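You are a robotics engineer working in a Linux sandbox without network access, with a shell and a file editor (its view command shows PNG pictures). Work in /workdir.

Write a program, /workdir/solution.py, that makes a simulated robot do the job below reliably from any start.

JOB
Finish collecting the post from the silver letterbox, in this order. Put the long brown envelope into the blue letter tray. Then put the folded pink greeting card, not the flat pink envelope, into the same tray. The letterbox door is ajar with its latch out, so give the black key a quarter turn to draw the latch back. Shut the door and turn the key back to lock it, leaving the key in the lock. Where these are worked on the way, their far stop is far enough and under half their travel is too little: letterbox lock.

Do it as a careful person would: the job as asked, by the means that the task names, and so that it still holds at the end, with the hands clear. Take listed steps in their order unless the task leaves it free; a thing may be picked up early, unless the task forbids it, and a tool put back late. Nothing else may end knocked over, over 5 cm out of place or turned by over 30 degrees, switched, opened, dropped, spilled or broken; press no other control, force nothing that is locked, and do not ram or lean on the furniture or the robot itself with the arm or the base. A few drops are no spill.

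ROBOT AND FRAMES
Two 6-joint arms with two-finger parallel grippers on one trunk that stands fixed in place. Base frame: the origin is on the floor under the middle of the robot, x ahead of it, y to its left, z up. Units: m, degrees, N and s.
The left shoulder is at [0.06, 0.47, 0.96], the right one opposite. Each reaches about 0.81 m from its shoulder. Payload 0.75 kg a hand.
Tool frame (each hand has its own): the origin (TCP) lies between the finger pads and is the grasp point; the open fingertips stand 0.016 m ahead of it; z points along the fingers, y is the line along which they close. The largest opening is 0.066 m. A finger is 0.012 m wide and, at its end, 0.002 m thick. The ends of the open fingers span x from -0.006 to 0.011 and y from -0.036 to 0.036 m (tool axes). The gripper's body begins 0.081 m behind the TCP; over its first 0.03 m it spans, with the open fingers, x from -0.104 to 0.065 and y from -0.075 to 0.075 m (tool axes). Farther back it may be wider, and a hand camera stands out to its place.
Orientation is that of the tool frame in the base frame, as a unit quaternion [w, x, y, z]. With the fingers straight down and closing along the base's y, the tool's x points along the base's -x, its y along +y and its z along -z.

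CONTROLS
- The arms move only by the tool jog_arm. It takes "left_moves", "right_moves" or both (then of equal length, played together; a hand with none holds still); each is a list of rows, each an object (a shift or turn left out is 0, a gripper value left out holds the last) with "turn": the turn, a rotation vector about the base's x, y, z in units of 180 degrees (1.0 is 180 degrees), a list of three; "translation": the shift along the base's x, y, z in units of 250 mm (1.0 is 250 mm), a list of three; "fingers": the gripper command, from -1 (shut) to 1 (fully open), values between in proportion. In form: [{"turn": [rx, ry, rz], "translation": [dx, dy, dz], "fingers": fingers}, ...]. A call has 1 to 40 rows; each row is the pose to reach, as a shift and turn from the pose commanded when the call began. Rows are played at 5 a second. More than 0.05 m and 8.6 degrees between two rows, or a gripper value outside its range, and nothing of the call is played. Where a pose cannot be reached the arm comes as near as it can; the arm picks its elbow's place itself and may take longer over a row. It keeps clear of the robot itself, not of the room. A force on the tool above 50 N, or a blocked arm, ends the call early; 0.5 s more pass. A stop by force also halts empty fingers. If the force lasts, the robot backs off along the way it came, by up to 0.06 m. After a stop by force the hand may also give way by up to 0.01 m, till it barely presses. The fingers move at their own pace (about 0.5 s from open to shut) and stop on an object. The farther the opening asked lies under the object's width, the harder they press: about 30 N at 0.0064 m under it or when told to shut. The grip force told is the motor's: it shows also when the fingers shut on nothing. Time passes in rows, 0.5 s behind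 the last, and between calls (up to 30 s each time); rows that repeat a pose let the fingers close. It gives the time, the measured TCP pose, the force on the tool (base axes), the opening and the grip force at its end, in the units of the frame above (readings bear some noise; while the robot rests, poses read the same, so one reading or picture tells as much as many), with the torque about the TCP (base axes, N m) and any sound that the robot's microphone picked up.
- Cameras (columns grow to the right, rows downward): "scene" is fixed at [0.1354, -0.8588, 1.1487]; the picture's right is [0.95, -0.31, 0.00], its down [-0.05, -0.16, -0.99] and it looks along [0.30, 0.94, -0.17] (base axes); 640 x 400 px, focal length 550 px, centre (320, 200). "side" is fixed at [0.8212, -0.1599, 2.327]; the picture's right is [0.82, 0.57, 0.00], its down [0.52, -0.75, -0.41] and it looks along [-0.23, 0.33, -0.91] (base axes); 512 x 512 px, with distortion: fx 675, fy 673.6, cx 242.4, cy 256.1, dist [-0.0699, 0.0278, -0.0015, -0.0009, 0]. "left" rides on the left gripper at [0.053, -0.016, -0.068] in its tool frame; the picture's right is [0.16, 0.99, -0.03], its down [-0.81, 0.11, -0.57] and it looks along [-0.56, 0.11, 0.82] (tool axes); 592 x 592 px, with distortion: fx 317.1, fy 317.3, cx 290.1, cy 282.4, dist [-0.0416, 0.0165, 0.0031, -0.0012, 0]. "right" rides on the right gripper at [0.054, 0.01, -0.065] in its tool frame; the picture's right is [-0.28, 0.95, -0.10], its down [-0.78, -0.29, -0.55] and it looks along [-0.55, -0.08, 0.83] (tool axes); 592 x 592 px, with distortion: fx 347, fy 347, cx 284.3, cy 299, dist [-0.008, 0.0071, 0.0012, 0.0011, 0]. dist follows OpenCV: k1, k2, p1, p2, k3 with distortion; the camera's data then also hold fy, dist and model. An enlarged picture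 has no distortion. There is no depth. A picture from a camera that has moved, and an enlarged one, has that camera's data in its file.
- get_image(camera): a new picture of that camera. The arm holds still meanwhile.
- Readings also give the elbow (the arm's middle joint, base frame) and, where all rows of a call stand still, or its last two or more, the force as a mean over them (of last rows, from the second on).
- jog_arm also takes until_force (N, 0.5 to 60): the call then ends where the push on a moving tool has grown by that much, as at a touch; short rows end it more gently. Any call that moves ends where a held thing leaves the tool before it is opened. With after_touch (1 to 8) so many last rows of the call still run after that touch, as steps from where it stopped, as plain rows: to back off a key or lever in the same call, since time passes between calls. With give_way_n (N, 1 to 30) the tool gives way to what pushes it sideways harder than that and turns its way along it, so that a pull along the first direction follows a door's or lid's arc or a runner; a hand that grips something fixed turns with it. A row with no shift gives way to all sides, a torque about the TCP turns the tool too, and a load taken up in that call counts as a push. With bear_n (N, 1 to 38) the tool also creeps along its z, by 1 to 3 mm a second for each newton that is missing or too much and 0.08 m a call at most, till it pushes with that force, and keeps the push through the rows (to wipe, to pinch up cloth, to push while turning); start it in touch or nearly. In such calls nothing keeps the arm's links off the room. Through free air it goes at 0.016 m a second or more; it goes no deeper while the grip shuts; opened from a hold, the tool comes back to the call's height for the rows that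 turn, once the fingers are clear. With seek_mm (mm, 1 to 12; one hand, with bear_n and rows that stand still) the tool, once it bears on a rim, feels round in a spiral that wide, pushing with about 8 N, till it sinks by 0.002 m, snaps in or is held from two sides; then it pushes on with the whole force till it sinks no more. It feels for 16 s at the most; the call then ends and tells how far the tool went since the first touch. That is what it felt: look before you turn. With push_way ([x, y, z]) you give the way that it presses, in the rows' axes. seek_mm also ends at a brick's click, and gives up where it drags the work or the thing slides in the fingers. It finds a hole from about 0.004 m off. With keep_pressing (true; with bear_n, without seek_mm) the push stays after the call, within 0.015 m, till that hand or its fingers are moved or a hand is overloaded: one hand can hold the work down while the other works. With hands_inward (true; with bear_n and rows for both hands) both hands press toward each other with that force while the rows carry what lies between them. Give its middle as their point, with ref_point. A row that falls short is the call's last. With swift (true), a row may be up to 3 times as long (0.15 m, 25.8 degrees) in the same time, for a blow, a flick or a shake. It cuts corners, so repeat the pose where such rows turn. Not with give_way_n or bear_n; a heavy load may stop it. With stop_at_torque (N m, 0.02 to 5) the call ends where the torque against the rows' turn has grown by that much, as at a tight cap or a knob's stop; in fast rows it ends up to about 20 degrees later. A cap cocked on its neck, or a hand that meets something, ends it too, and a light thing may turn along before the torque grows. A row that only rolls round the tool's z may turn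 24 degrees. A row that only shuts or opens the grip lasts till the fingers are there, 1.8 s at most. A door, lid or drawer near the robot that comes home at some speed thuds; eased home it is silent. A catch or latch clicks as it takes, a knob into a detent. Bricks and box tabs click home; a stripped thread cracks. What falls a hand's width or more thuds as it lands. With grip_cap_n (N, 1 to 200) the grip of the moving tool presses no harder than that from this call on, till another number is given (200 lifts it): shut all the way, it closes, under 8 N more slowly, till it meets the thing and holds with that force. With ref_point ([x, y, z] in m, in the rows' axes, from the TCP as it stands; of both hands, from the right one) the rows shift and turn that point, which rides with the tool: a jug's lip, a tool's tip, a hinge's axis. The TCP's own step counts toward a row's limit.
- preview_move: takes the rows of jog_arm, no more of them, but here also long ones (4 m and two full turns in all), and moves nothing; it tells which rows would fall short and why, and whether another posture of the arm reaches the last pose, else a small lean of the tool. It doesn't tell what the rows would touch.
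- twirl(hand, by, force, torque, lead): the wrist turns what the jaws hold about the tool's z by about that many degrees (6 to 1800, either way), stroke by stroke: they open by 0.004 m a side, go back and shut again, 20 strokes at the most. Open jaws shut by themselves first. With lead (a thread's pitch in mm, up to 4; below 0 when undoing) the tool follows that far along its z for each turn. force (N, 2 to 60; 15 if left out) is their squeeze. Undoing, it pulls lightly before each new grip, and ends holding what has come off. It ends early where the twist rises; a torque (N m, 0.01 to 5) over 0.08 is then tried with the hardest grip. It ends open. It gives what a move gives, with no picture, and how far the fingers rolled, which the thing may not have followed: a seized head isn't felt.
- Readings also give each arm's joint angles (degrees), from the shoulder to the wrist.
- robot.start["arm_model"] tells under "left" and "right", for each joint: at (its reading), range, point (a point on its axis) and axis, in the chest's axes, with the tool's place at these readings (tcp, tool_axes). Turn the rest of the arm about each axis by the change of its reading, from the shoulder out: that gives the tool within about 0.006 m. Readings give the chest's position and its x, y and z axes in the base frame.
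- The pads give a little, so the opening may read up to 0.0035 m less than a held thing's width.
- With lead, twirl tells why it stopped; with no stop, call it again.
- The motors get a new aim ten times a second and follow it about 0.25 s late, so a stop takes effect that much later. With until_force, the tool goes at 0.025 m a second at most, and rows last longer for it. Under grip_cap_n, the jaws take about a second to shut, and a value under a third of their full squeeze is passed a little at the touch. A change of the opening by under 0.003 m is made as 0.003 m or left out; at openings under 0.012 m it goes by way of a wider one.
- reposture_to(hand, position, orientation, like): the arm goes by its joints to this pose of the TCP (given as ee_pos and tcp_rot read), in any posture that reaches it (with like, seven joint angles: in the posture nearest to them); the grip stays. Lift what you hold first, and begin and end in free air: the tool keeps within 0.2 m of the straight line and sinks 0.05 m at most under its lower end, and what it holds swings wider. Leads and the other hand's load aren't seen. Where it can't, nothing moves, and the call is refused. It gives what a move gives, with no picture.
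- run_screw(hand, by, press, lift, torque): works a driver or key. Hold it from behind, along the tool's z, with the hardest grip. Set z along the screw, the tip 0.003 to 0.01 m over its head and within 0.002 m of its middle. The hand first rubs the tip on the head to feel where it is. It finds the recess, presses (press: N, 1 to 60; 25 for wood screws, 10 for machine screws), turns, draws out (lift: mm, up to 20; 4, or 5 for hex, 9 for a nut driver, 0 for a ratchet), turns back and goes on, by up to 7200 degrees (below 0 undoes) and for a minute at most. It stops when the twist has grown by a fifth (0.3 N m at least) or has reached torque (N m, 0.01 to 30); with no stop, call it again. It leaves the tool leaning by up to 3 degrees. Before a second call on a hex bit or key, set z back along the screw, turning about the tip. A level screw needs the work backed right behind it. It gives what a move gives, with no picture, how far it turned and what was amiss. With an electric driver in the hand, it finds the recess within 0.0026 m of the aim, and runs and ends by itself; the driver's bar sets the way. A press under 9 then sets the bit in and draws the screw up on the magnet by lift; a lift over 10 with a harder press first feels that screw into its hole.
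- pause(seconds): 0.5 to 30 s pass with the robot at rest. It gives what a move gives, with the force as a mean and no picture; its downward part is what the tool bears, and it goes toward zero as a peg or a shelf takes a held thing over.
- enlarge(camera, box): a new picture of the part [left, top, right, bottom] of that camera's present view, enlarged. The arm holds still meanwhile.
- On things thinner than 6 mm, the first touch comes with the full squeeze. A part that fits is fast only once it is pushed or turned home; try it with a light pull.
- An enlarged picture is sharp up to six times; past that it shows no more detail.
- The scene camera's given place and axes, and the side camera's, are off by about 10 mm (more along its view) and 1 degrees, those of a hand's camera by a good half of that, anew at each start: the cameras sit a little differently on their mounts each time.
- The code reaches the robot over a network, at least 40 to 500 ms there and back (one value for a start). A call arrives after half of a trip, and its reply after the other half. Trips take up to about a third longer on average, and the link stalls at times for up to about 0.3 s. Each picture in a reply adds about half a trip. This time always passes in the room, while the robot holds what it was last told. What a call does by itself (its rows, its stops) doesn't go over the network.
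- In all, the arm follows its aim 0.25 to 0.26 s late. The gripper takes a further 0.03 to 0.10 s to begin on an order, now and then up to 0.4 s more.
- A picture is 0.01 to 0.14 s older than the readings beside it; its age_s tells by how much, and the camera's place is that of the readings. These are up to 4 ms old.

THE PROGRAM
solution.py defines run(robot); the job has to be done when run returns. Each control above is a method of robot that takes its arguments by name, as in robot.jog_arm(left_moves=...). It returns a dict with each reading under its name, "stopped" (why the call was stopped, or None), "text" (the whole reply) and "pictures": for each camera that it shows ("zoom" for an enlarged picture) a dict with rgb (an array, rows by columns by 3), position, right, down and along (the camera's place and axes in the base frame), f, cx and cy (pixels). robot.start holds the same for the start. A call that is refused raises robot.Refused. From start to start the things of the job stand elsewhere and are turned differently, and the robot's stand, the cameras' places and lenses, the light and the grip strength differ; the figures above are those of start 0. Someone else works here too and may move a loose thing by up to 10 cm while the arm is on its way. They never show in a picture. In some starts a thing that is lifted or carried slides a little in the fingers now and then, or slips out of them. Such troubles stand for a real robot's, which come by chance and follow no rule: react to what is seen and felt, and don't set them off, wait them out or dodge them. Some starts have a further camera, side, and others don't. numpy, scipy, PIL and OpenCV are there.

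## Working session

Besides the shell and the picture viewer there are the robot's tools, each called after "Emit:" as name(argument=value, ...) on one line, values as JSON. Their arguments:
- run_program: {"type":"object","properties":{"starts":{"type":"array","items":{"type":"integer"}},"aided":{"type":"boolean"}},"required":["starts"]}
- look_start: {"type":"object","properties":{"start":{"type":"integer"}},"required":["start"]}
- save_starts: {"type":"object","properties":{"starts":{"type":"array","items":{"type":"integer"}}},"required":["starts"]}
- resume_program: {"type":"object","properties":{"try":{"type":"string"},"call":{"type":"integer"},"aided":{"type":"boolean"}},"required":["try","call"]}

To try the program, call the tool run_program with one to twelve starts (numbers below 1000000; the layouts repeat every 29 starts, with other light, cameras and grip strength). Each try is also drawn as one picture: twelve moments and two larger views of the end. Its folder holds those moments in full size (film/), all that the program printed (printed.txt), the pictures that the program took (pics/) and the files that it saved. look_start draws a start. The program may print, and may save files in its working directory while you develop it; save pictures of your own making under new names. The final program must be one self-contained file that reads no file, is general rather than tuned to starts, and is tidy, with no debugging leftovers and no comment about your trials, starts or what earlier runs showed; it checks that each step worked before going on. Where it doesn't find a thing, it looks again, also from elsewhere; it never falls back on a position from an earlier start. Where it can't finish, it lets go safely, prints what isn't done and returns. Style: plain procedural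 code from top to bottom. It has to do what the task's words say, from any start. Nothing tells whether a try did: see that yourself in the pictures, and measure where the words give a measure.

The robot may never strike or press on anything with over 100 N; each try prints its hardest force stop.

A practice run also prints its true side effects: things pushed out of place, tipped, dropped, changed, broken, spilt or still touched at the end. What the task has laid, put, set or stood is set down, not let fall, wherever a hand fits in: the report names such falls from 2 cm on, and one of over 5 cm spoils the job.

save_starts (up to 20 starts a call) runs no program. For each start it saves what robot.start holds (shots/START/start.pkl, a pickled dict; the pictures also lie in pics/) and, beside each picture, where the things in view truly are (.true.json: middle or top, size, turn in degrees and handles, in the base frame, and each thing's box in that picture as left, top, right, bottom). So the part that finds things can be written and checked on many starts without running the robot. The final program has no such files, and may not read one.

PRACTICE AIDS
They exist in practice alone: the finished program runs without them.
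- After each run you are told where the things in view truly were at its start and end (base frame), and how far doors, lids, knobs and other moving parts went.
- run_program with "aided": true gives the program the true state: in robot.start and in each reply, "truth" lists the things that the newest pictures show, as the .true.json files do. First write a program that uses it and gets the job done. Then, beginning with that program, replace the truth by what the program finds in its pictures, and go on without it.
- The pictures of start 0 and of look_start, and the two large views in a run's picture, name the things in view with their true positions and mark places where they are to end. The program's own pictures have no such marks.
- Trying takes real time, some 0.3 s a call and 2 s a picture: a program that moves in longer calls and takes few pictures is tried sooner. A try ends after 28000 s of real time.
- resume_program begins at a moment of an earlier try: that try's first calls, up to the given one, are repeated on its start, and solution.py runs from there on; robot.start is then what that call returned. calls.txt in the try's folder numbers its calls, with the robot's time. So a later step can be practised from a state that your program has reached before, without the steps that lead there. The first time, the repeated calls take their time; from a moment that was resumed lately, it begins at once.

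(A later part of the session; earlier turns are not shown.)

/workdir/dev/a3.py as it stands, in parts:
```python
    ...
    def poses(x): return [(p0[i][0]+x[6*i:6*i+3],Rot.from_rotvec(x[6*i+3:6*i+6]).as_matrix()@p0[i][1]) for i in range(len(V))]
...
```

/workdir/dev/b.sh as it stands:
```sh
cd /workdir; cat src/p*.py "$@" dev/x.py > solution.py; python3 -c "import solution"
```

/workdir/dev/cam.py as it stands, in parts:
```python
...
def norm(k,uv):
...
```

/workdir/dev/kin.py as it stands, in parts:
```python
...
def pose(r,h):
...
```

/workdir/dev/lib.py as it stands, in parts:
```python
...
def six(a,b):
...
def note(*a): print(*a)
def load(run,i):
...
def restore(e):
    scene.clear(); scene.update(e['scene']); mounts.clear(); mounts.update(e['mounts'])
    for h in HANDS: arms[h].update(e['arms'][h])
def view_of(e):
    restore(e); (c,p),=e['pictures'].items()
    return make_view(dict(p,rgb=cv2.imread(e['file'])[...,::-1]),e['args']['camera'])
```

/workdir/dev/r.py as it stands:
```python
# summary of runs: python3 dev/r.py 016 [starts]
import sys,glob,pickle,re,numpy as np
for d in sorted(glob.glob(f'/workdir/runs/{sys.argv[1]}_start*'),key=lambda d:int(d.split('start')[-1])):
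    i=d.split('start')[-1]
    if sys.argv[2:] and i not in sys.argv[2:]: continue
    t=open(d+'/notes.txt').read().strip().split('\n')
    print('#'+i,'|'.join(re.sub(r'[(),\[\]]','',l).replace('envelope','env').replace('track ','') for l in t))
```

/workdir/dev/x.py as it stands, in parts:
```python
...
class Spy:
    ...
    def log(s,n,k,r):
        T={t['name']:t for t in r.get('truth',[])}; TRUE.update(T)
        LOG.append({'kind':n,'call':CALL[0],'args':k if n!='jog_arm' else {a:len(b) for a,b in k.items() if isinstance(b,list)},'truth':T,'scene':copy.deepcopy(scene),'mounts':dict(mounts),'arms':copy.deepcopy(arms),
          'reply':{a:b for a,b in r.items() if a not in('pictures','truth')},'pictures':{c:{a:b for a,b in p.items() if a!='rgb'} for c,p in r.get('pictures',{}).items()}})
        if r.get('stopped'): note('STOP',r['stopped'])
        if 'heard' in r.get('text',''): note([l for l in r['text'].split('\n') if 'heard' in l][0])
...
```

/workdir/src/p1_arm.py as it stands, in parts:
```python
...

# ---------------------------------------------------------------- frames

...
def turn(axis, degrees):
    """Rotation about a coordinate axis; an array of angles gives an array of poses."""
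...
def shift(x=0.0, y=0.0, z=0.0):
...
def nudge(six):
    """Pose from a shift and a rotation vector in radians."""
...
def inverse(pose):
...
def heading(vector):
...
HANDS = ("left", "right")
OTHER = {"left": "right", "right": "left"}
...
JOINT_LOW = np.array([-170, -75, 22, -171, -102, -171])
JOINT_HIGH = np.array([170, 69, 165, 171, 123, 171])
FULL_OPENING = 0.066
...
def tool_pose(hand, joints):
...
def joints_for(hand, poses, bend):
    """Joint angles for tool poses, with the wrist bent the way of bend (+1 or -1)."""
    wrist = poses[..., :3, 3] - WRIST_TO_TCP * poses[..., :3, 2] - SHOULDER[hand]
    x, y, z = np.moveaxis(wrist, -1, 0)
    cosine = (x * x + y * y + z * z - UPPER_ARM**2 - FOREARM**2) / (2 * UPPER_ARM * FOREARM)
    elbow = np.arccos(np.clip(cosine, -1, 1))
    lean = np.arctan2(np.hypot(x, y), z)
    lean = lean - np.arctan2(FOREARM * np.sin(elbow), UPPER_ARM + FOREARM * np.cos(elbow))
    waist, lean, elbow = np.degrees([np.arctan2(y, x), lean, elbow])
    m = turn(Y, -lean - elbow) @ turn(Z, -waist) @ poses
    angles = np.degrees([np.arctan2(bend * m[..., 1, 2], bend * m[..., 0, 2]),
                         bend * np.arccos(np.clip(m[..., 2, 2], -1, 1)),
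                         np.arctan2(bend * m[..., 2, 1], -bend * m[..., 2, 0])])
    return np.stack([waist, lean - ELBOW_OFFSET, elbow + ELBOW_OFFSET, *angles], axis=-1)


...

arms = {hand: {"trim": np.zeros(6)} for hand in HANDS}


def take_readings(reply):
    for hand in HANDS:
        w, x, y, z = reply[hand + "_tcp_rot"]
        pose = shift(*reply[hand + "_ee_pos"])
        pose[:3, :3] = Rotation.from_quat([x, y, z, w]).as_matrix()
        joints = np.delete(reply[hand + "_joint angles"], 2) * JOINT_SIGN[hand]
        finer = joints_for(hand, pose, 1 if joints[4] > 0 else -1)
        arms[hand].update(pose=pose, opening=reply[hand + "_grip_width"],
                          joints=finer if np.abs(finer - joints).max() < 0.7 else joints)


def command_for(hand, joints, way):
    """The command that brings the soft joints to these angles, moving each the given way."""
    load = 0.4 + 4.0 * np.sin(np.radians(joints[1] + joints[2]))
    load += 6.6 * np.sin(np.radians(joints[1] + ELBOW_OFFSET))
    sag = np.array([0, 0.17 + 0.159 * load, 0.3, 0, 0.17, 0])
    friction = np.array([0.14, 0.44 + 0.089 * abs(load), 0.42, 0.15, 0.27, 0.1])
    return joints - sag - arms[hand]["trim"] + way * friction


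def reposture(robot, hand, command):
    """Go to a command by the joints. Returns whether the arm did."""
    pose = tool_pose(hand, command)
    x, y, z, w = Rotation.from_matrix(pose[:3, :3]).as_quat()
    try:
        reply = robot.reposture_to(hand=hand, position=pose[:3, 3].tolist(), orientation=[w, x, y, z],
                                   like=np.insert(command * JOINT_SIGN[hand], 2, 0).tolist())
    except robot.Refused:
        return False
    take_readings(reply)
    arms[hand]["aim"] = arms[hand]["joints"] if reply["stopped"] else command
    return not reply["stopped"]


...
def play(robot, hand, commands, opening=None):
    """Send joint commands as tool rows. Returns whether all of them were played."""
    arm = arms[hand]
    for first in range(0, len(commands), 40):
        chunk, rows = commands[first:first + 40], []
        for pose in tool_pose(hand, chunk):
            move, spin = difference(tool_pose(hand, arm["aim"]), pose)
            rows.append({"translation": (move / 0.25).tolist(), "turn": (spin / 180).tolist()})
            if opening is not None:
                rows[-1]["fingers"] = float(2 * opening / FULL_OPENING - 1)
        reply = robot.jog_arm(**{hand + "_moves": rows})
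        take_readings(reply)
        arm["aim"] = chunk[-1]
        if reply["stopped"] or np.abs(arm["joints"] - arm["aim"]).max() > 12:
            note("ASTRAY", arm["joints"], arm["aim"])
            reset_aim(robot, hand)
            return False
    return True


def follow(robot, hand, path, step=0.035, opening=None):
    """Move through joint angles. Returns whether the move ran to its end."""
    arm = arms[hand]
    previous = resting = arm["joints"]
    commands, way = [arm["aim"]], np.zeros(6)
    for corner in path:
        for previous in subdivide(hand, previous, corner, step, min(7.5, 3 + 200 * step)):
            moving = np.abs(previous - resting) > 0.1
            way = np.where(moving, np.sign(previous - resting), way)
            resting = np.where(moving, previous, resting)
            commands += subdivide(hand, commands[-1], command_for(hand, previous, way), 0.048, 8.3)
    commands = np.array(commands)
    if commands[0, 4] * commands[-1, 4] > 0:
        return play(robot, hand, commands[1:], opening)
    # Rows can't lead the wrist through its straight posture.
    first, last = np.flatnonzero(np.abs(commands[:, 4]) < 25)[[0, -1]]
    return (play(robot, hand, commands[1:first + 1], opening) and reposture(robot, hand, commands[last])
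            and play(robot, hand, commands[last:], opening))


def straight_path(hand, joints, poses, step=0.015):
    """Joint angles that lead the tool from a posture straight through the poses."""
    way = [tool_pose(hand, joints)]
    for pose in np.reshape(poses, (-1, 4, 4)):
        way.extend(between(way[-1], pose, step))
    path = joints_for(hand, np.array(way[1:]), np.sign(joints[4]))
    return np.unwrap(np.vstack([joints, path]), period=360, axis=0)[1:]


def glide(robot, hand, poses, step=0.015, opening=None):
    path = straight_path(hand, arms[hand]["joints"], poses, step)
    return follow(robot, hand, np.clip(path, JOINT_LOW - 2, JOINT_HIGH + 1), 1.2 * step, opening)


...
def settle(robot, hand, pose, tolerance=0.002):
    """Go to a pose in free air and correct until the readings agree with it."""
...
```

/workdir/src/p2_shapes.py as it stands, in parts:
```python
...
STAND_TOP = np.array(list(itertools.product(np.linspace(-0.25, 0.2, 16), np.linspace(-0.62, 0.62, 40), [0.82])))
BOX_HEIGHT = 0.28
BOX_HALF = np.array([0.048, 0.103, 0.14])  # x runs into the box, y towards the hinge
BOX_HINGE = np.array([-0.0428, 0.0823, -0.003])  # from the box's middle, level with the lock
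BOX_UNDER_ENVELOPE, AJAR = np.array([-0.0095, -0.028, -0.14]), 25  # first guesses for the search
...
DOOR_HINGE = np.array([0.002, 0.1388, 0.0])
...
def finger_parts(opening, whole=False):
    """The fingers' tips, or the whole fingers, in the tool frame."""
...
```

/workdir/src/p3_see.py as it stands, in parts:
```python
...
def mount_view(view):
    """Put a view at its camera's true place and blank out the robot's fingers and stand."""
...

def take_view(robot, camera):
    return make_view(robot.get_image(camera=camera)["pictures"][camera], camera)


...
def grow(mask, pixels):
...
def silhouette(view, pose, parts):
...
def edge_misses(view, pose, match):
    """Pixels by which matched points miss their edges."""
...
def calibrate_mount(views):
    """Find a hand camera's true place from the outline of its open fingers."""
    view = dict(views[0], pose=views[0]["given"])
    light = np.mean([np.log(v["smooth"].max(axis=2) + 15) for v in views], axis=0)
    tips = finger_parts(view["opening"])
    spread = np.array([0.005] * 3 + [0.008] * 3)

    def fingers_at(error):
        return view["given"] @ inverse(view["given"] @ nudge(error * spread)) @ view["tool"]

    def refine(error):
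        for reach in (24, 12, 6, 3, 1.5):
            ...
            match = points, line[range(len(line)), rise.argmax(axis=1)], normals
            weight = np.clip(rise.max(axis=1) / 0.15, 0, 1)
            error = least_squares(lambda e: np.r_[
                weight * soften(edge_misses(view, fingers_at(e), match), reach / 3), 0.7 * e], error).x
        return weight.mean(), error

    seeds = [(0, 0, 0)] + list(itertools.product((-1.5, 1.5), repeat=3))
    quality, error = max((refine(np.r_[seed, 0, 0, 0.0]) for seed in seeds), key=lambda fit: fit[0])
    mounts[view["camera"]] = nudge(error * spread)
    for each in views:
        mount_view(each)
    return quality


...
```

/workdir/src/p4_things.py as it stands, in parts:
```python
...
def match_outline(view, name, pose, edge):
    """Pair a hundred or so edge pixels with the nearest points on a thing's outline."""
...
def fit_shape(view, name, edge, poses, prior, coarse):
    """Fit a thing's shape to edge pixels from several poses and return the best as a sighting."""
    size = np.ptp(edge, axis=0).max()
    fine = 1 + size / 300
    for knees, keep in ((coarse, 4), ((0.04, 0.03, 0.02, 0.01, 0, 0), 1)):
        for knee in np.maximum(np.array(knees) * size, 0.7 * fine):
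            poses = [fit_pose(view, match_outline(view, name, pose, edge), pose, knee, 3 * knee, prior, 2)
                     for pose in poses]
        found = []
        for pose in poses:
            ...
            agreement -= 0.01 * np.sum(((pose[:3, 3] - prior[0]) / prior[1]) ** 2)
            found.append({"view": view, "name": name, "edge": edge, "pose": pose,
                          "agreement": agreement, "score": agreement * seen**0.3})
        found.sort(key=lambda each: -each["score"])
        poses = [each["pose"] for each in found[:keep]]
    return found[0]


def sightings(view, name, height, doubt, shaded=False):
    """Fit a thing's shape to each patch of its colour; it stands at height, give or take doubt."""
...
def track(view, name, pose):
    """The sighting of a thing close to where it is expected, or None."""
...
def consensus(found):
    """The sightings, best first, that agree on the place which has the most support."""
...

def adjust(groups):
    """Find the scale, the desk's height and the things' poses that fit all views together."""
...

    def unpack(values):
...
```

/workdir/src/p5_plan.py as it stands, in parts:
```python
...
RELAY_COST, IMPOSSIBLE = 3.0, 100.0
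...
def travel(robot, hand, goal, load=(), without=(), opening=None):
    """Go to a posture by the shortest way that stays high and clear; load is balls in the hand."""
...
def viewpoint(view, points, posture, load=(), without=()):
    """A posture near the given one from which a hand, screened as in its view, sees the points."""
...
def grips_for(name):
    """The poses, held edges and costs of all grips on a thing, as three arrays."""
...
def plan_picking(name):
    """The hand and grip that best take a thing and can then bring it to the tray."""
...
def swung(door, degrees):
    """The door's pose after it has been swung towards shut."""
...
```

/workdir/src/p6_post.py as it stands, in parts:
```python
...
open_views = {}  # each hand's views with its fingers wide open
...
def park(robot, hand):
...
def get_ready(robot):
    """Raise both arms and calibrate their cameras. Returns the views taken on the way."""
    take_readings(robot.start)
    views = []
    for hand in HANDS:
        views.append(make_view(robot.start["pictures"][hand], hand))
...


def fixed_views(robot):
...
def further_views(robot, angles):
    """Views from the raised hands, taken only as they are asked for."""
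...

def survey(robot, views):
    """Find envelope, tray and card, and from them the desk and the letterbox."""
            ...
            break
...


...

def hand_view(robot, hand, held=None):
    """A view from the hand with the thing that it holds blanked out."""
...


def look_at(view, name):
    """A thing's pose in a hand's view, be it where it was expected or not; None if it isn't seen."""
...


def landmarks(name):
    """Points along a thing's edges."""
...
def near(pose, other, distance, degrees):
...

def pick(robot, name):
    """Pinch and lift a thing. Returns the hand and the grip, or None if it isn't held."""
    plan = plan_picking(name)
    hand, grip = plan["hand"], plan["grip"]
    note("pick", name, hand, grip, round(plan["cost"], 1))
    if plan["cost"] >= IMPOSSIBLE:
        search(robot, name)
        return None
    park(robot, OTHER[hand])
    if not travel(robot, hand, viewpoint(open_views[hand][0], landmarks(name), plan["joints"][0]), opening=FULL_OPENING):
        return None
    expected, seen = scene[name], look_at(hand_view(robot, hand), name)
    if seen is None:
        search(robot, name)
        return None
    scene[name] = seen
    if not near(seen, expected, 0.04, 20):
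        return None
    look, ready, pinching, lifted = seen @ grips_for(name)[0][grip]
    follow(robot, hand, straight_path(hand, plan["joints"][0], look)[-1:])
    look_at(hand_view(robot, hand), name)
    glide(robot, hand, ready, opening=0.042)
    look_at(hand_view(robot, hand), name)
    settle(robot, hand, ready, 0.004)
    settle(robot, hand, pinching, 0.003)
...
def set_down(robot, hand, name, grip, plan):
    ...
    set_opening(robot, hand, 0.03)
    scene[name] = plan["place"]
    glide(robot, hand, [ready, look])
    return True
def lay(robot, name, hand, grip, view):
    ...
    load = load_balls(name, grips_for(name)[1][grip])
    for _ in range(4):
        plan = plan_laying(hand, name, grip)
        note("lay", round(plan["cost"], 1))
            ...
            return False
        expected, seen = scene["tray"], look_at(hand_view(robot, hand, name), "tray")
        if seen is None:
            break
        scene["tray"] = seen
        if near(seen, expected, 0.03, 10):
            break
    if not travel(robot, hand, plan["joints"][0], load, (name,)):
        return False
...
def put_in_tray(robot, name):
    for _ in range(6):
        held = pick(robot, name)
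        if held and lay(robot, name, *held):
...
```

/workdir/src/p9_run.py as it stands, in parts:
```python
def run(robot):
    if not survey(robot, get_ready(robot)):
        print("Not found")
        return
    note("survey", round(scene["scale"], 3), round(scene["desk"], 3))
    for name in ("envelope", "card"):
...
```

```bash
cd /workdir && python3 - <<'E'
p='src/p1_arm.py'; s=open(p).read()
s=s.replace("elbow = np.arccos(np.clip(cosine, -1, 1))","elbow = np.arccos(np.clip(cosine, -1, 0.985))")
s=s.replace('''arms = {hand: {"trim": np.zeros(6)} for hand in HANDS}
''','''# Each arm's true joint angles are those that it reads plus an offset, which the cameras measure.
arms = {hand: {"offset": np.zeros(6), "trim": np.zeros(6)} for hand in HANDS}


def set_offset(hand, offset):
    joints = arms[hand]["read"] + offset
    arms[hand].update(offset=offset, joints=joints, pose=tool_pose(hand, joints))
''')
s=s.replace('''        arms[hand].update(pose=pose, opening=reply[hand + "_grip_width"],
                          joints=finer if np.abs(finer - joints).max() < 0.7 else joints)
''','''        arms[hand].update(opening=reply[hand + "_grip_width"],
                          read=finer if np.abs(finer - joints).max() < 0.7 else joints)
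        set_offset(hand, arms[hand]["offset"])
''')
s=s.replace('return joints - sag - arms[hand]["trim"] + way * friction','return joints - arms[hand]["offset"] - arms[hand]["trim"] - sag + way * friction')
s=s.replace('arms[hand]["aim"] = arms[hand]["joints"]','arms[hand]["aim"] = arms[hand]["read"]').replace('np.abs(arm["joints"] - arm["aim"])','np.abs(arm["read"] - arm["aim"])')
a=s.index('    commands = np.array(commands)\n'); b=s.index('def straight_path')
s=s[:a]+'    return play(robot, hand, commands[1:], opening)\n\n\n'+s[b:]
s=s.replace('''def follow(robot''','''def with_wrist_flips(start, path):
    """Add corners so that the other joints rest while the wrist bends through straight."""
    corners = [start]
    for corner in path:
        last = corners[-1]
        if last[4] * corner[4] < 0:
            straight = last + (corner - last) * last[4] / (last[4] - corner[4])
            corners += [straight + [0, 0, 0, 0, np.clip(end[4], -18, 18), 0] for end in (last, corner)]
        corners.append(corner)
    return corners[1:]


def follow(robot''').replace("    for corner in path:\n        for previous","    for corner in with_wrist_flips(previous, path):\n        for previous")
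s=s.replace('''    return follow(robot, hand, np.clip(path, JOINT_LOW - 2, JOINT_HIGH + 1), 1.2 * step, opening)''','''    return follow(robot, hand, np.clip(path, JOINT_LOW - 2, JOINT_HIGH + 1), 1.2 * step, opening)''')
open(p,'w').write(s)

p='src/p3_see.py'; s=open(p).read()
a=s.index('# ------'); b=s.index('def take_view')
s=s[:a]+'''# ---------------------------------------------------------------- what is believed
# One vector holds all unknowns, with a covariance; every good sighting improves it.

JOINT_DOUBT = (0.7, 0.7, 0.7, 2.2, 1.8, 2.4)  # offsets of an arm's joints
CAMERA_DOUBT = (0.01, 0.01, 0.015, 0.014, 0.014, 0.014)  # error of a fixed camera's pose
PLACE_DOUBT = (0.1, 0.1, 0.002, 30)  # a thing's x, y, nominal height over the desk, and heading
DOUBTS = {"room": (0.06, 0.06), "left": JOINT_DOUBT, "right": JOINT_DOUBT,
          "scene": CAMERA_DOUBT, "side": CAMERA_DOUBT,
          "envelope": PLACE_DOUBT, "tray": PLACE_DOUBT, "card": PLACE_DOUBT, "door": PLACE_DOUBT}
SLOT = {name: slice(end - len(DOUBTS[name]), end)
        for name, end in zip(DOUBTS, itertools.accumulate(map(len, DOUBTS.values())))}

belief = {"covariance": np.diag(np.concatenate(list(DOUBTS.values())) ** 2)}
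belief["mean"] = np.pad([1.03, 0.71], (0, len(belief["covariance"]) - 2))  # scale and desk height first
scene = {}  # the scale, the desk's height and the poses of the things, as they are believed to be
mounts = {}  # each hand camera's pose in its tool frame


def place_of(name, values):
    scale, desk = values[SLOT["room"]]
    x, y, level, yaw = values[SLOT[name]]
    return shift(x, y, desk + scale * level) @ turn(Z, yaw)


def believe(values):
    belief["mean"] = values
    scene["scale"], scene["desk"] = values[SLOT["room"]]
    scene.update({name: place_of(name, values) for name in scene if name in SLOT})
    for hand in HANDS:
        set_offset(hand, values[SLOT[hand]])


def suppose(name, pose, level):
    """Forget where a thing was: it is now somewhere near pose, at that level over the desk."""
    slot, values, covariance = SLOT[name], belief["mean"].copy(), belief["covariance"]
    values[slot] = *pose[:2, 3], level, heading(pose[:, 0])
    covariance[slot, :] = covariance[:, slot] = 0
    covariance[slot, slot] = np.diag(PLACE_DOUBT) ** 2
    scene[name] = pose
    believe(values)


def learn(sighting):
    """Improve the belief by a sighting. Returns False, and keeps it, if the two disagree."""
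    view, name, match = sighting["view"], sighting["name"], sighting["match"]
    distance = np.linalg.norm(sighting["pose"][:3, 3] - view["pose"][:3, 3])
    blur = np.hypot(0.3, 0.001 * view["lens"][0, 0] / distance)
    weights = 1 / np.hypot(5.5 * blur, 3 * edge_misses(view, sighting["pose"], match) ** 2)
    root = np.linalg.cholesky(belief["covariance"])
    wobble = np.repeat([0.002, 0.006], 3) * (1 if view["camera"] in HANDS else 0.2)

    def misses(steps):
        values = belief["mean"] + root @ steps[6:]
        moved = dict(view, pose=camera_pose(view, values) @ nudge(steps[:6] * wobble))
        resize = np.diag([values[0] / scene["scale"]] * 3 + [1])
        return np.r_[steps, weights * edge_misses(moved, place_of(name, values) @ resize, match)]

    fit = least_squares(misses, np.zeros(len(root) + 6), method="lm", max_nfev=600)
    note("chi%.0f" % (2 * fit.cost))
    if 2 * fit.cost > 35:
        return False
    belief["covariance"] = root @ inverse(fit.jac.T @ fit.jac)[6:, 6:] @ root.T
    believe(belief["mean"] + root @ fit.x[6:])
    return True


# ---------------------------------------------------------------- pictures

def make_view(picture, camera):
    """An undistorted picture with its camera's data."""
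    rgb = np.ascontiguousarray(picture["rgb"], np.uint8)
    lens = np.array([[picture["f"], 0, picture["cx"]],
                     [0, picture.get("fy", picture["f"]), picture["cy"]], [0, 0, 1]])
    bend = np.array(picture.get("dist", np.zeros(5)), float)
    maps = cv2.initUndistortRectifyMap(lens, bend, None, lens, rgb.shape[1::-1], cv2.CV_32FC1)
    given = shift(*picture["position"])
    axes = np.transpose([picture["right"], picture["down"], picture["along"]])
    given[:3, :3] = Rotation.from_matrix(axes).as_matrix()
    view = {"camera": camera, "lens": lens, "given": given,
            "rgb": cv2.remap(rgb, *maps, cv2.INTER_LINEAR, borderMode=cv2.BORDER_REPLICATE),
            "border": cv2.remap(np.ones(rgb.shape[:2], np.uint8), *maps, cv2.INTER_NEAREST) == 0}
    view["smooth"] = cv2.GaussianBlur(view["rgb"].astype(np.float32), (0, 0), 0.9)
    if camera in HANDS:
        view.update(read=arms[camera]["read"], opening=arms[camera]["opening"])
        mounts.setdefault(camera, inverse(tool_pose(camera, view["read"])) @ given)
    place_view(view)
    return view


def camera_pose(view, values):
    camera = view["camera"]
    if camera in HANDS:
        return tool_pose(camera, view["read"] + values[SLOT[camera]]) @ mounts[camera]
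    return view["given"] @ nudge(values[SLOT[camera]])


def place_view(view):
    """Put a view where its camera is believed to have been; blank out the robot's fingers and stand."""
    view["pose"] = camera_pose(view, belief["mean"])
    view["screened"] = view["border"].copy()
    if view["camera"] in HANDS:
        view["tool"] = view["pose"] @ inverse(mounts[view["camera"]])
        view["screened"] |= grow(silhouette(view, view["tool"], finger_parts(view["opening"], whole=True)), 4)
    view["blind"] = view["screened"] | silhouette(view, np.eye(4), [STAND_TOP])


'''+s[b:]
s=s.replace('''    view = dict(views[0], pose=views[0]["given"])
''','''    view = dict(views[0], pose=np.eye(4))
    given = inverse(tool_pose(view["camera"], view["read"])) @ view["given"]
''').replace('''        return view["given"] @ inverse(view["given"] @ nudge(error * spread)) @ view["tool"]
''','''        return inverse(given @ nudge(error * spread))
''').replace('''    mounts[view["camera"]] = nudge(error * spread)
    for each in views:
        mount_view(each)
    return quality
''','''    mounts[view["camera"]] = given @ nudge(error * spread)
    note("mount", round(quality, 2))
''')
open(p,'w').write(s)

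p='src/p4_things.py'; s=open(p).read()
s=s[:s.index('def adjust')].rstrip()+'\n'
s=s.replace('''            found.append({"view": view, "name": name, "edge": edge, "pose": pose,
                          "agreement": agreement, "score": agreement * seen**0.3})''','''            found.append({"pose": pose, "agreement": agreement, "score": agreement * seen**0.3})''')
s=s.replace('''    return found[0]
''','''    return dict(found[0], view=view, name=name, match=match_outline(view, name, poses[0], edge))
''')
open(p,'w').write(s)

p='src/p6_post.py'; s=open(p).read()
s=s.replace('''    take_readings(robot.start)
''','''    take_readings(robot.start)
    believe(belief["mean"])
''')
a=s.index('def survey'); b=s.index('def hand_view')
s=s[:a]+'''def survey(robot, levels, views, angles):
    """Find things, given their levels over the desk, in the views and if need be in further ones."""
    found = {name: [] for name in levels}
    doubt = max(0.015, np.sqrt(belief["covariance"][1, 1]))
    for count, view in enumerate(itertools.chain(views, further_views(robot, angles)), 1):
        place_view(view)
        for name in found:
            found[name] += sightings(view, name, scene["desk"] + scene["scale"] * levels[name], doubt)
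        groups = {name: consensus(found[name]) for name in found}
        if count >= len(views) and all(len(group) > 1 and group[0]["score"] > 0.8 for group in groups.values()):
            break
    for name, group in groups.items():
        for each in group:
            if each is group[0]:
                suppose(name, each["pose"], levels[name])
            alike = track(each["view"], name, shift(*each["pose"][:3, 3]) @ turn(Z, heading(scene[name][:, 0])))
            if alike and alike["agreement"] > 0.6:
                learn(alike)
    return all(groups.values())


def place_letterbox():
    """Guess where the letterbox and its door are from the envelope that lies on it."""
    flipped = 180 * (scene["envelope"][0, 0] < 0)
    scene["box"] = scene["envelope"] @ turn(Z, flipped) @ shift(*scene["scale"] * BOX_UNDER_ENVELOPE)
    shut = scene["box"] @ shift(*scene["scale"] * (BOX_HINGE - DOOR_HINGE))
    suppose("door", swung(shut, -AJAR), BOX_HALF[2] + BOX_HINGE[2])


def level_of(name):
    return belief["mean"][SLOT[name]][2]


def search(robot, name):
    """Look for a thing from all around. Returns whether it was found."""
    for hand in HANDS:
        park(robot, hand)
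    return survey(robot, {name: level_of(name)}, fixed_views(robot), (0, 50, -45, -90, 25))


'''+s[b:]
a=s.index('def look_at'); b=s.index('def landmarks')
s=s[:a]+'''def observe(view, name):
    """Learn a thing's place from a view, be it where it was expected or not. Returns if it is seen."""
    tracked = track(view, name, scene[name])
    note("track", name, tracked and (round(tracked["agreement"], 2), round(tracked["score"], 2), six(scene[name], tracked["pose"])))
    if tracked and tracked["agreement"] > 0.6 and learn(tracked):
        return True
    found = sightings(view, name, scene[name][2, 3], 0.015, shaded=True) + [tracked] * bool(tracked)
    best = max(found, key=lambda each: each["score"], default=None)
    note("look", name, best and (round(best["score"], 2), six(scene[name], best["pose"])))
    if best is None or best["score"] < 0.6:
        return False
    suppose(name, best["pose"], level_of(name))
    return learn(best)


'''+s[b:]
a=s.index('def pick('); b=s.index('    settle(robot, hand, ready, 0.004)')
s=s[:a]+'''def pick(robot, name):
    """Pinch and lift a thing. Returns the hand and the grip, or None if it isn't held."""
    plan = plan_picking(name)
    hand, grip, expected = plan["hand"], plan["grip"], scene[name]
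    note("pick", name, hand, grip, round(plan["cost"], 1))
    if plan["cost"] >= IMPOSSIBLE:
        search(robot, name)
        return None
    park(robot, OTHER[hand])
    if not travel(robot, hand, viewpoint(open_views[hand][0], landmarks(name), plan["joints"][0]), opening=FULL_OPENING):
        return None
    if not observe(hand_view(robot, hand), name):
        search(robot, name)
        return None
    if not near(scene[name], expected, 0.03, 15):
        return None
    look, ready, pinching, lifted = scene[name] @ grips_for(name)[0][grip]
    follow(robot, hand, straight_path(hand, plan["joints"][0], look)[-1:])
    observe(hand_view(robot, hand), name)
    look, ready, pinching, lifted = scene[name] @ grips_for(name)[0][grip]
    glide(robot, hand, ready, opening=0.042)
    take_view(robot, hand)
'''+s[b:]
s=s.replace('''    scene[name] = plan["place"]
''','''    suppose(name, plan["place"], level_of(name))
''')
s=s.replace('''        expected, seen = scene["tray"], look_at(hand_view(robot, hand, name), "tray")
        if seen is None:
            break
        scene["tray"] = seen
        if near(seen, expected, 0.03, 10):
            break
''','''        expected = scene["tray"]
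        observe(hand_view(robot, hand, name), "tray")
        if near(scene["tray"], expected, 0.015, 5):
            break
''').replace('look_at(hand_view(robot, hand, name), "tray")','observe(hand_view(robot, hand, name), "tray")')
s=s.replace("for _ in range(6):\n        held","for _ in range(4):\n        held")
open(p,'w').write(s)
p='src/p9_run.py'; s=open(p).read()
s=s.replace("survey(robot, get_ready(robot))",'survey(robot, {"tray": 0, "envelope": BOX_HEIGHT, "card": 0}, get_ready(robot), (-45, -90, 25, 75, -20))').replace('    note("survey"','    place_letterbox()\n    note("survey"')
open(p,'w').write(s)
p='dev/x.py'; s=open(p).read()
s=s.replace("'mounts':dict(mounts),","'mounts':dict(mounts),'belief':copy.deepcopy(belief),")
open(p,'w').write(s)
p='dev/lib.py'; s=open(p).read()
s=s.replace("    for h in HANDS: arms[h].update(e['arms'][h])\n","    for h in HANDS: arms[h].update(e['arms'][h])\n    belief.update({k:v.copy() for k,v in e['belief'].items()})\n")
open(p,'w').write(s)
E
sh dev/b.sh
```

```text
(no output)
```

Emit:
run_program(starts=[1,5,6,8,22], aided=true)

```text
start 1: the program ran to its end; ended at 167 s after 77 calls; force stops 0; side effects: none; picture: runs/018_start1/film.png
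truly, at the start (base frame, m): brown envelope middle [0.663, -0.139, 1.042], turned -96.0 degrees; in tray middle [0.472, 0.233, 0.773], turned 60.0 degrees; greeting card middle [0.385, -0.301, 0.817], turned -12.0 degrees; letterbox lock middle [0.538, -0.216, 0.887], turned to 0.0 degrees (shut 0.0, open 90.0); letterbox door middle [0.567, -0.153, 0.882], turned to 25.0 degrees (shut 0.0, open 112.0); black key middle [0.528, -0.2, 0.887], turned -31.0 degrees; letterbox middle [0.649, -0.169, 0.891], turned -96.0 degrees
truly, at the end (base frame, m): brown envelope middle [0.523, 0.222, 0.744], turned -30.0 degrees; in tray middle [0.472, 0.233, 0.773], turned 60.0 degrees; greeting card middle [0.495, 0.183, 0.774], turned 3.0 degrees; letterbox lock middle [0.538, -0.216, 0.887], turned to 0.0 degrees (shut 0.0, open 90.0); letterbox door middle [0.567, -0.153, 0.882], turned to 25.0 degrees (shut 0.0, open 112.0)
truly, parts that move: letterbox lock turns from 0 (shut) to 90 (open) degrees: 0 at the start, 0 to 0 on the way, 0 at the end; letterbox door turns from 0 (shut) to 112 (open) degrees: 25 at the start, 25 to 25 on the way, 25 at the end

start 5: the program ran to its end; ended at 146 s after 78 calls; force stops 0; side effects: none; picture: runs/018_start5/film.png
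truly, at the start (base frame, m): brown envelope middle [0.66, 0.051, 0.965], turned -87.0 degrees; in tray middle [0.394, 0.347, 0.715], turned -154.0 degrees; greeting card middle [0.488, -0.205, 0.755], turned 130.0 degrees; letterbox lock middle [0.556, -0.035, 0.821], turned to 0.0 degrees (shut 0.0, open 90.0); letterbox door middle [0.574, 0.027, 0.816], turned to 25.0 degrees (shut 0.0, open 112.0); black key middle [0.545, -0.023, 0.821], turned -22.0 degrees
truly, at the end (base frame, m): brown envelope middle [0.409, 0.307, 0.688], turned -74.0 degrees; in tray middle [0.395, 0.346, 0.715], turned -154.0 degrees; greeting card middle [0.41, 0.28, 0.716], turned 5.0 degrees; letterbox lock middle [0.556, -0.035, 0.821], turned to 0.0 degrees (shut 0.0, open 90.0); letterbox door middle [0.574, 0.027, 0.816], turned to 25.0 degrees (shut 0.0, open 112.0)
truly, parts that move: letterbox lock turns from 0 (shut) to 90 (open) degrees: 0 at the start, 0 to 0 on the way, 0 at the end; letterbox door turns from 0 (shut) to 112 (open) degrees: 25 at the start, 25 to 25 on the way, 25 at the end

start 6: the program ran to its end; ended at 110 s after 57 calls; force stops 0; side effects: brown envelope was let fall 2 cm into its place; picture: runs/018_start6/film.png
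truly, at the start (base frame, m): brown envelope middle [0.506, -0.494, 0.988], turned -141.0 degrees; in tray middle [0.652, -0.117, 0.734], turned 48.0 degrees; greeting card middle [0.263, -0.233, 0.775], turned -168.0 degrees; letterbox lock middle [0.372, -0.462, 0.842], turned to 0.0 degrees (shut 0.0, open 90.0); letterbox door middle [0.433, -0.439, 0.837], turned to 25.0 degrees (shut 0.0, open 112.0); black key middle [0.376, -0.445, 0.842], turned -76.0 degrees; letterbox middle [0.477, -0.505, 0.845], turned -141.0 degrees
truly, at the end (base frame, m): brown envelope middle [0.692, -0.151, 0.708], turned -30.0 degrees; in tray middle [0.652, -0.117, 0.734], turned 48.0 degrees; greeting card middle [0.664, -0.109, 0.736], turned 83.0 degrees; letterbox lock middle [0.372, -0.462, 0.842], turned to 0.0 degrees (shut 0.0, open 90.0); letterbox door middle [0.433, -0.439, 0.837], turned to 25.0 degrees (shut 0.0, open 112.0); black key middle [0.376, -0.445, 0.842], turned -76.0 degrees; letterbox middle [0.477, -0.505, 0.845], turned -141.0 degrees
truly, parts that move: letterbox lock turns from 0 (shut) to 90 (open) degrees: 0 at the start, 0 to 0 on the way, 0 at the end; letterbox door turns from 0 (shut) to 112 (open) degrees: 25 at the start, 25 to 25 on the way, 25 at the end

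start 8: the program ran to its end; ended at 162 s after 94 calls; force stops 0; side effects: greeting card was dropped, not set down; greeting card was let fall 10 cm into its place; picture: runs/018_start8/film.png
truly, at the start (base frame, m): brown envelope middle [0.627, 0.026, 0.953], turned -89.0 degrees; in tray middle [0.432, 0.325, 0.71], turned 92.0 degrees; greeting card middle [0.384, -0.348, 0.749], turned -126.0 degrees; letterbox lock middle [0.523, -0.055, 0.813], turned to 0.0 degrees (shut 0.0, open 90.0); letterbox door middle [0.542, 0.005, 0.808], turned to 25.0 degrees (shut 0.0, open 112.0); black key middle [0.512, -0.042, 0.813], turned -24.0 degrees; letterbox middle [0.618, -0.001, 0.816], turned -89.0 degrees
truly, at the end (base frame, m): brown envelope middle [0.469, 0.329, 0.684], turned 6.0 degrees; in tray middle [0.432, 0.325, 0.71], turned 92.0 degrees; greeting card middle [0.304, -0.055, 0.749], turned -156.0 degrees; letterbox lock middle [0.523, -0.055, 0.813], turned to 0.0 degrees (shut 0.0, open 90.0); letterbox door middle [0.542, 0.005, 0.808], turned to 25.0 degrees (shut 0.0, open 112.0)
truly, parts that move: letterbox lock turns from 0 (shut) to 90 (open) degrees: 0 at the start, 0 to 0 on the way, 0 at the end; letterbox door turns from 0 (shut) to 112 (open) degrees: 25 at the start, 25 to 25 on the way, 25 at the end; cabinet door turns from 0 (shut) to 115 (open) degrees: 0 at the start, 0 to 0 on the way, 0 at the end; letter scale tare button slides from 0 (shut) to 2 (open) mm: -0 at the start, -0 to -0 on the way, -0 at the end
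Not done card

start 22: the program ran to its end; ended at 149 s after 74 calls; force stops 0; side effects: none; picture: runs/018_start22/film.png
truly, at the start (base frame, m): brown envelope middle [0.684, -0.396, 1.074], turned -96.0 degrees; in tray middle [0.562, -0.038, 0.799], turned -47.0 degrees; greeting card middle [0.424, -0.786, 0.844], turned -17.0 degrees; letterbox lock middle [0.556, -0.474, 0.916], turned to 0.0 degrees (shut 0.0, open 90.0); letterbox door middle [0.586, -0.41, 0.91], turned to 25.0 degrees (shut 0.0, open 112.0); black key middle [0.546, -0.459, 0.915], turned -31.0 degrees
truly, at the end (base frame, m): brown envelope middle [0.611, -0.03, 0.77], turned 28.0 degrees; in tray middle [0.562, -0.038, 0.799], turned -47.0 degrees; greeting card middle [0.553, -0.015, 0.799], turned -12.0 degrees; letterbox lock middle [0.556, -0.474, 0.916], turned to 0.0 degrees (shut 0.0, open 90.0); letterbox door middle [0.586, -0.41, 0.91], turned to 25.0 degrees (shut 0.0, open 112.0); black key middle [0.546, -0.459, 0.915], turned -31.0 degrees
truly, parts that move: letterbox lock turns from 0 (shut) to 90 (open) degrees: 0 at the start, 0 to 0 on the way, 0 at the end; letterbox door turns from 0 (shut) to 112 (open) degrees: 25 at the start, 25 to 25 on the way, 25 at the end; top drawer slides from 0 (shut) to 401 (open) mm: 0 at the start, 0 to 0 on the way, 0 at the end
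```

```bash
cd /workdir && python3 dev/r.py 018; cat > dev/k.py <<'E'
# belief vs truth: python3 dev/k.py run
from lib import *
for d in sorted(glob.glob(f'/workdir/runs/{sys.argv[1]}_start*'),key=lambda d:int(d.split('start')[-1])):
    i=int(d.split('start')[-1]); L=[e for e in load(sys.argv[1],i) if 'belief' in e]; T=[e for e in L if 'in tray' in e['all']][0]['all']['in tray']
    s=T['size'][1]/0.3305; desk=T['foot_top_z'][0]; o=[]
    for e in ([e for e in L if 'box' in e['scene']][0],L[-1]):
        S=e['scene']; o.append('s%+.1f%%(%.1f) desk%+.0f tray%s'%((S['scale']/s-1)*100,100*e['belief']['covariance'][0,0]**.5,(S['desk']-desk)*1000,((S['tray'][:2,3]-T['centre'][:2])*1000).round()))
    print(i,*o,e['belief']['mean'][2:14])
E
python3 dev/k.py 018
```

```text
#1 5 mount 0.93|10 mount 1.0|12 chi2|12 chi3|12 chi2|12 chi3|12 chi2|12 chi38|12 chi0|12 chi7|12 chi5|12 chi12|12 chi4|12 chi2|12 chi6|12 chi3|12 chi4|12 chi3|12 chi7|12 chi6294|12 survey 1.057 0.745|12 pick env left 21 1.7|14 env 0.93 0.93 3 14 1 0 0 0|14 chi2|16 env 0.99 0.95 -1 3 1 0 0 0|16 chi1|18 ~3/-0|18 ~4/45|19 ~1/-1|24 holds 2742|24 lay 0.4|27 tray 0.97 0.97 -2 -1 1 0 1 0|27 chi2|29 tray 0.93 0.66 -2 -3 0 0 0 0|29 chi2|34 pick card right 6 3.1|37 card 0.96 0.96 2 3 2 1 0 0|37 chi3|39 card 0.96 0.81 2 3 6 1 -1 1|39 chi5|41 ~1/0|41 ~1/55|42 ~1/1|47 holds 1543|47 lay 212.4|50 ~1/20|51 ~1/-1|53 pick card left 7 0.1|56 card 0.94 0.77 -1 9 -2 1 -1 0|56 chi3|58 card 0.91 0.71 1 2 -3 1 -1 0|58 chi2|60 ~1/-2|60 ~1/53|61 ~1/1|66 holds 537|66 lay 0.1|69 tray 0.76 0.68 4 6 1 0 0 0|69 chi2|71 tray 0.62 0.33 -3 22 -4 0 0 -3|71 chi2
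#5 5 mount 1.0|10 mount 0.99|12 chi4|12 chi6|12 chi6|12 chi7|12 chi5|12 chi4|12 chi5|12 chi3|12 chi9|12 chi3|12 chi8|12 chi10|12 chi2|12 chi7|12 chi6|12 chi3|12 survey 0.989 0.684|12 pick env left 52 0.6|14 env 0.99 0.99 -2 -5 7 1 -1 0|14 chi4|16 env 0.99 0.91 0 -2 4 1 -1 0|16 chi2|18 ~1/0|18 ~1/45|19 ~2/0|24 holds 1757|24 lay 0.3|26 tray 0.97 0.89 6 -18 -7 1 1 3|26 chi58|26 look tray 0.89 6 -18 -7 1 1 3|26 chi5|26 lay 0.2|28 tray 0.96 0.91 -15 14 -7 1 1 -4|28 chi31|30 tray 0.99 0.62 -9 16 0 0 0 -2|30 chi17|35 pick card right 6 3.0|38 card 0.88 0.88 -1 3 3 0 0 0|38 chi2|40 card 0.93 0.92 0 1 4 0 -1 -1|40 chi3|42 ~1/-0|42 ~1/55|43 ~0/-0|48 holds 683|48 lay 260.9|51 ~2/21|52 ~1/-0|54 pick card left 7 0.0|57 card 0.92 0.92 -2 0 2 1 -1 -1|57 chi5|59 card 0.94 0.94 2 3 0 1 -1 0|59 chi4|61 ~2/1|61 ~2/56|62 ~1/1|67 holds 1998|67 lay 0.0|70 tray 0.99 0.99 0 16 5 1 0 -1|70 chi16|72 tray 0.83 0.43 -1 6 0 0 0 -1|72 chi7
#6 5 mount 0.96|10 mount 0.99|12 chi4|12 chi7|12 chi3|12 chi17|12 chi1|12 chi5|12 chi11|12 chi3|12 chi6|12 chi3|12 chi0|12 chi3|12 chi6|12 chi6|12 survey 0.999 0.706|12 pick env right 58 3.5|14 env 0.98 0.98 2 -3 -2 0 0 0|14 chi2|16 env 0.99 0.71 -1 -2 0 0 0 1|16 chi1|18 ~2/1|18 ~2/46|19 ~1/2|24 holds 2870|24 lay 2.1|27 tray 0.95 0.88 -6 -5 -1 -1 0 0|27 chi4|29 tray 0.85 0.24 0 -1 -1 0 0 0|29 chi0|34 pick card right 6 0.6|36 card 0.95 0.95 2 6 6 1 0 0|36 chi7|38 card 0.77 0.69 4 5 7 1 -1 0|38 chi5|40 ~1/0|40 ~1/55|41 ~1/0|46 holds 1406|46 lay 0.6|48 tray 0.77 0.72 -11 -2 -1 -1 0 0|48 chi5|51 tray 0.64 0.22 0 -1 -1 0 0 0|51 chi0
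#8 5 mount 0.94|10 mount 0.95|12 chi5|12 chi11|12 chi5|12 chi2|12 chi4|12 chi15|12 chi1|12 chi4|12 chi4|12 chi9|12 chi6|12 chi3|12 chi3|12 chi4|12 chi3|12 chi2|12 chi8|12 chi7|12 survey 0.958 0.683|12 pick env left 21 0.5|14 env 0.89 0.89 6 11 3 0 0 0|14 chi4|16 env 0.95 0.9 0 4 1 0 0 0|16 chi1|18 ~2/0|18 ~2/45|19 ~2/0|24 holds 2600|24 lay 0.4|27 tray 0.99 0.82 -3 -3 7 0 0 0|27 chi5|29 tray 0.89 0.53 -13 -5 12 0 0 -1|29 chi3|34 pick card right 6 3.0|37 card 0.64 0.64 1 3 -3 0 1 0|37 chi2|39 card 0.94 0.89 3 1 3 0 -1 -1|39 chi2|41 ~1/0|41 ~2/55|42 ~1/1|47 holds 1697|47 lay 263.6|50 ~1/20|51 ~1/0|53 pick card left 6 0.0|56 card 0.93 0.93 1 -4 3 1 1 -1|56 chi2|58 card 0.98 0.88 -3 1 -3 0 0 -1|58 chi2|60 ~1/-0|60 ~1/55|61 ~2/-0|66 holds 0|67 pick card left 6 0.0|69 card 0.96 0.96 8 15 5 1 1 5|69 chi45|69 look card 0.96 8 15 3 1 1 5|69 chi2|71 card 0.99 0.83 -2 2 -2 0 0 -1|71 chi2|73 ~1/1|73 ~1/56|74 ~0/1|79 holds 0|80 pick card left 6 0.0|82 card 0.93 0.9 2 13 1 1 1 3|82 chi28|84 card 0.97 0.87 2 10 -1 0 0 1|84 chi13|86 ~1/0|86 ~1/55|87 ~1/0|92 holds 0
#22 5 mount 0.98|10 mount 0.98|26 chi4|26 chi3|26 chi2|26 chi2|26 chi2|26 chi1|26 chi7|26 chi1|26 chi7|26 chi11|26 chi7|26 chi7|26 chi7|26 chi2|26 chi1|26 chi4|26 chi5|26 chi2|26 chi5|26 chi4|26 chi6|26 chi2|26 survey 1.084 0.766|26 pick env right 58 2.3|29 env 1.0 1.0 0 -3 4 0 0 1|29 chi2|31 env 0.99 0.78 3 -2 3 0 0 0|31 chi1|33 ~2/2|33 ~3/47|34 ~3/1|35 ~1/1|40 holds 2164|40 lay 1.8|43 tray 0.88 0.87 -5 -6 -6 1 0 0|43 chi7|45 tray 0.8 0.32 1 0 -1 0 0 0|45 chi0|50 pick card right 30 0.1|53 card 0.93 0.93 4 0 1 1 -1 0|53 chi8|55 card 0.97 0.97 1 0 1 1 -1 0|55 chi4|57 ~2/3|57 ~2/58|58 ~2/2|63 holds 2375|63 lay 0.1|66 tray 0.87 0.87 -3 4 5 0 0 0|66 chi3|68 tray 0.42 0.25 -7 -34 -10 1 0 0|68 look tray 0.32 -45 50 0 0 0 -89
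1 s-1.9%(0.7) desk+5 tray[-1. -1.] s-2.0%(0.4) desk+5 tray[-3. -1.] [-0.7 -0.2  0.4  0.8 -0.1  0.5 -0.2  0.3 -0.   1.8  0.9 -0.8]
5 s-1.6%(0.6) desk+0 tray[-9.  7.] s-1.8%(0.4) desk+1 tray[-4.  4.] [-0.6  0.9 -0.5  4.   3.1  3.6 -0.  -0.   0.8  1.9  0.9  0.5]
6 s-2.0%(0.8) desk+4 tray[ 7. -0.] s-1.8%(0.5) desk+7 tray[ 6. -1.] [ 0.   0.1 -0.  -2.9 -0.3 -0.3  0.  -0.3 -0.  -1.  -0.1 -2.7]
8 s-2.0%(0.6) desk+4 tray[1. 3.] s-1.6%(0.4) desk+1 tray[-1.  5.] [-0.8  0.4 -0.1  3.1  1.1 -1.7  0.3  0.2  0.2 -0.3 -0.6  2. ]
22 s-1.6%(0.5) desk+1 tray[ 1. -0.] s-1.4%(0.4) desk+2 tray[2. 1.] [-0.2 -0.  -0.2  1.5  0.6 -0.7 -0.4  0.3 -0.3  1.   0.6 -1.6]
```

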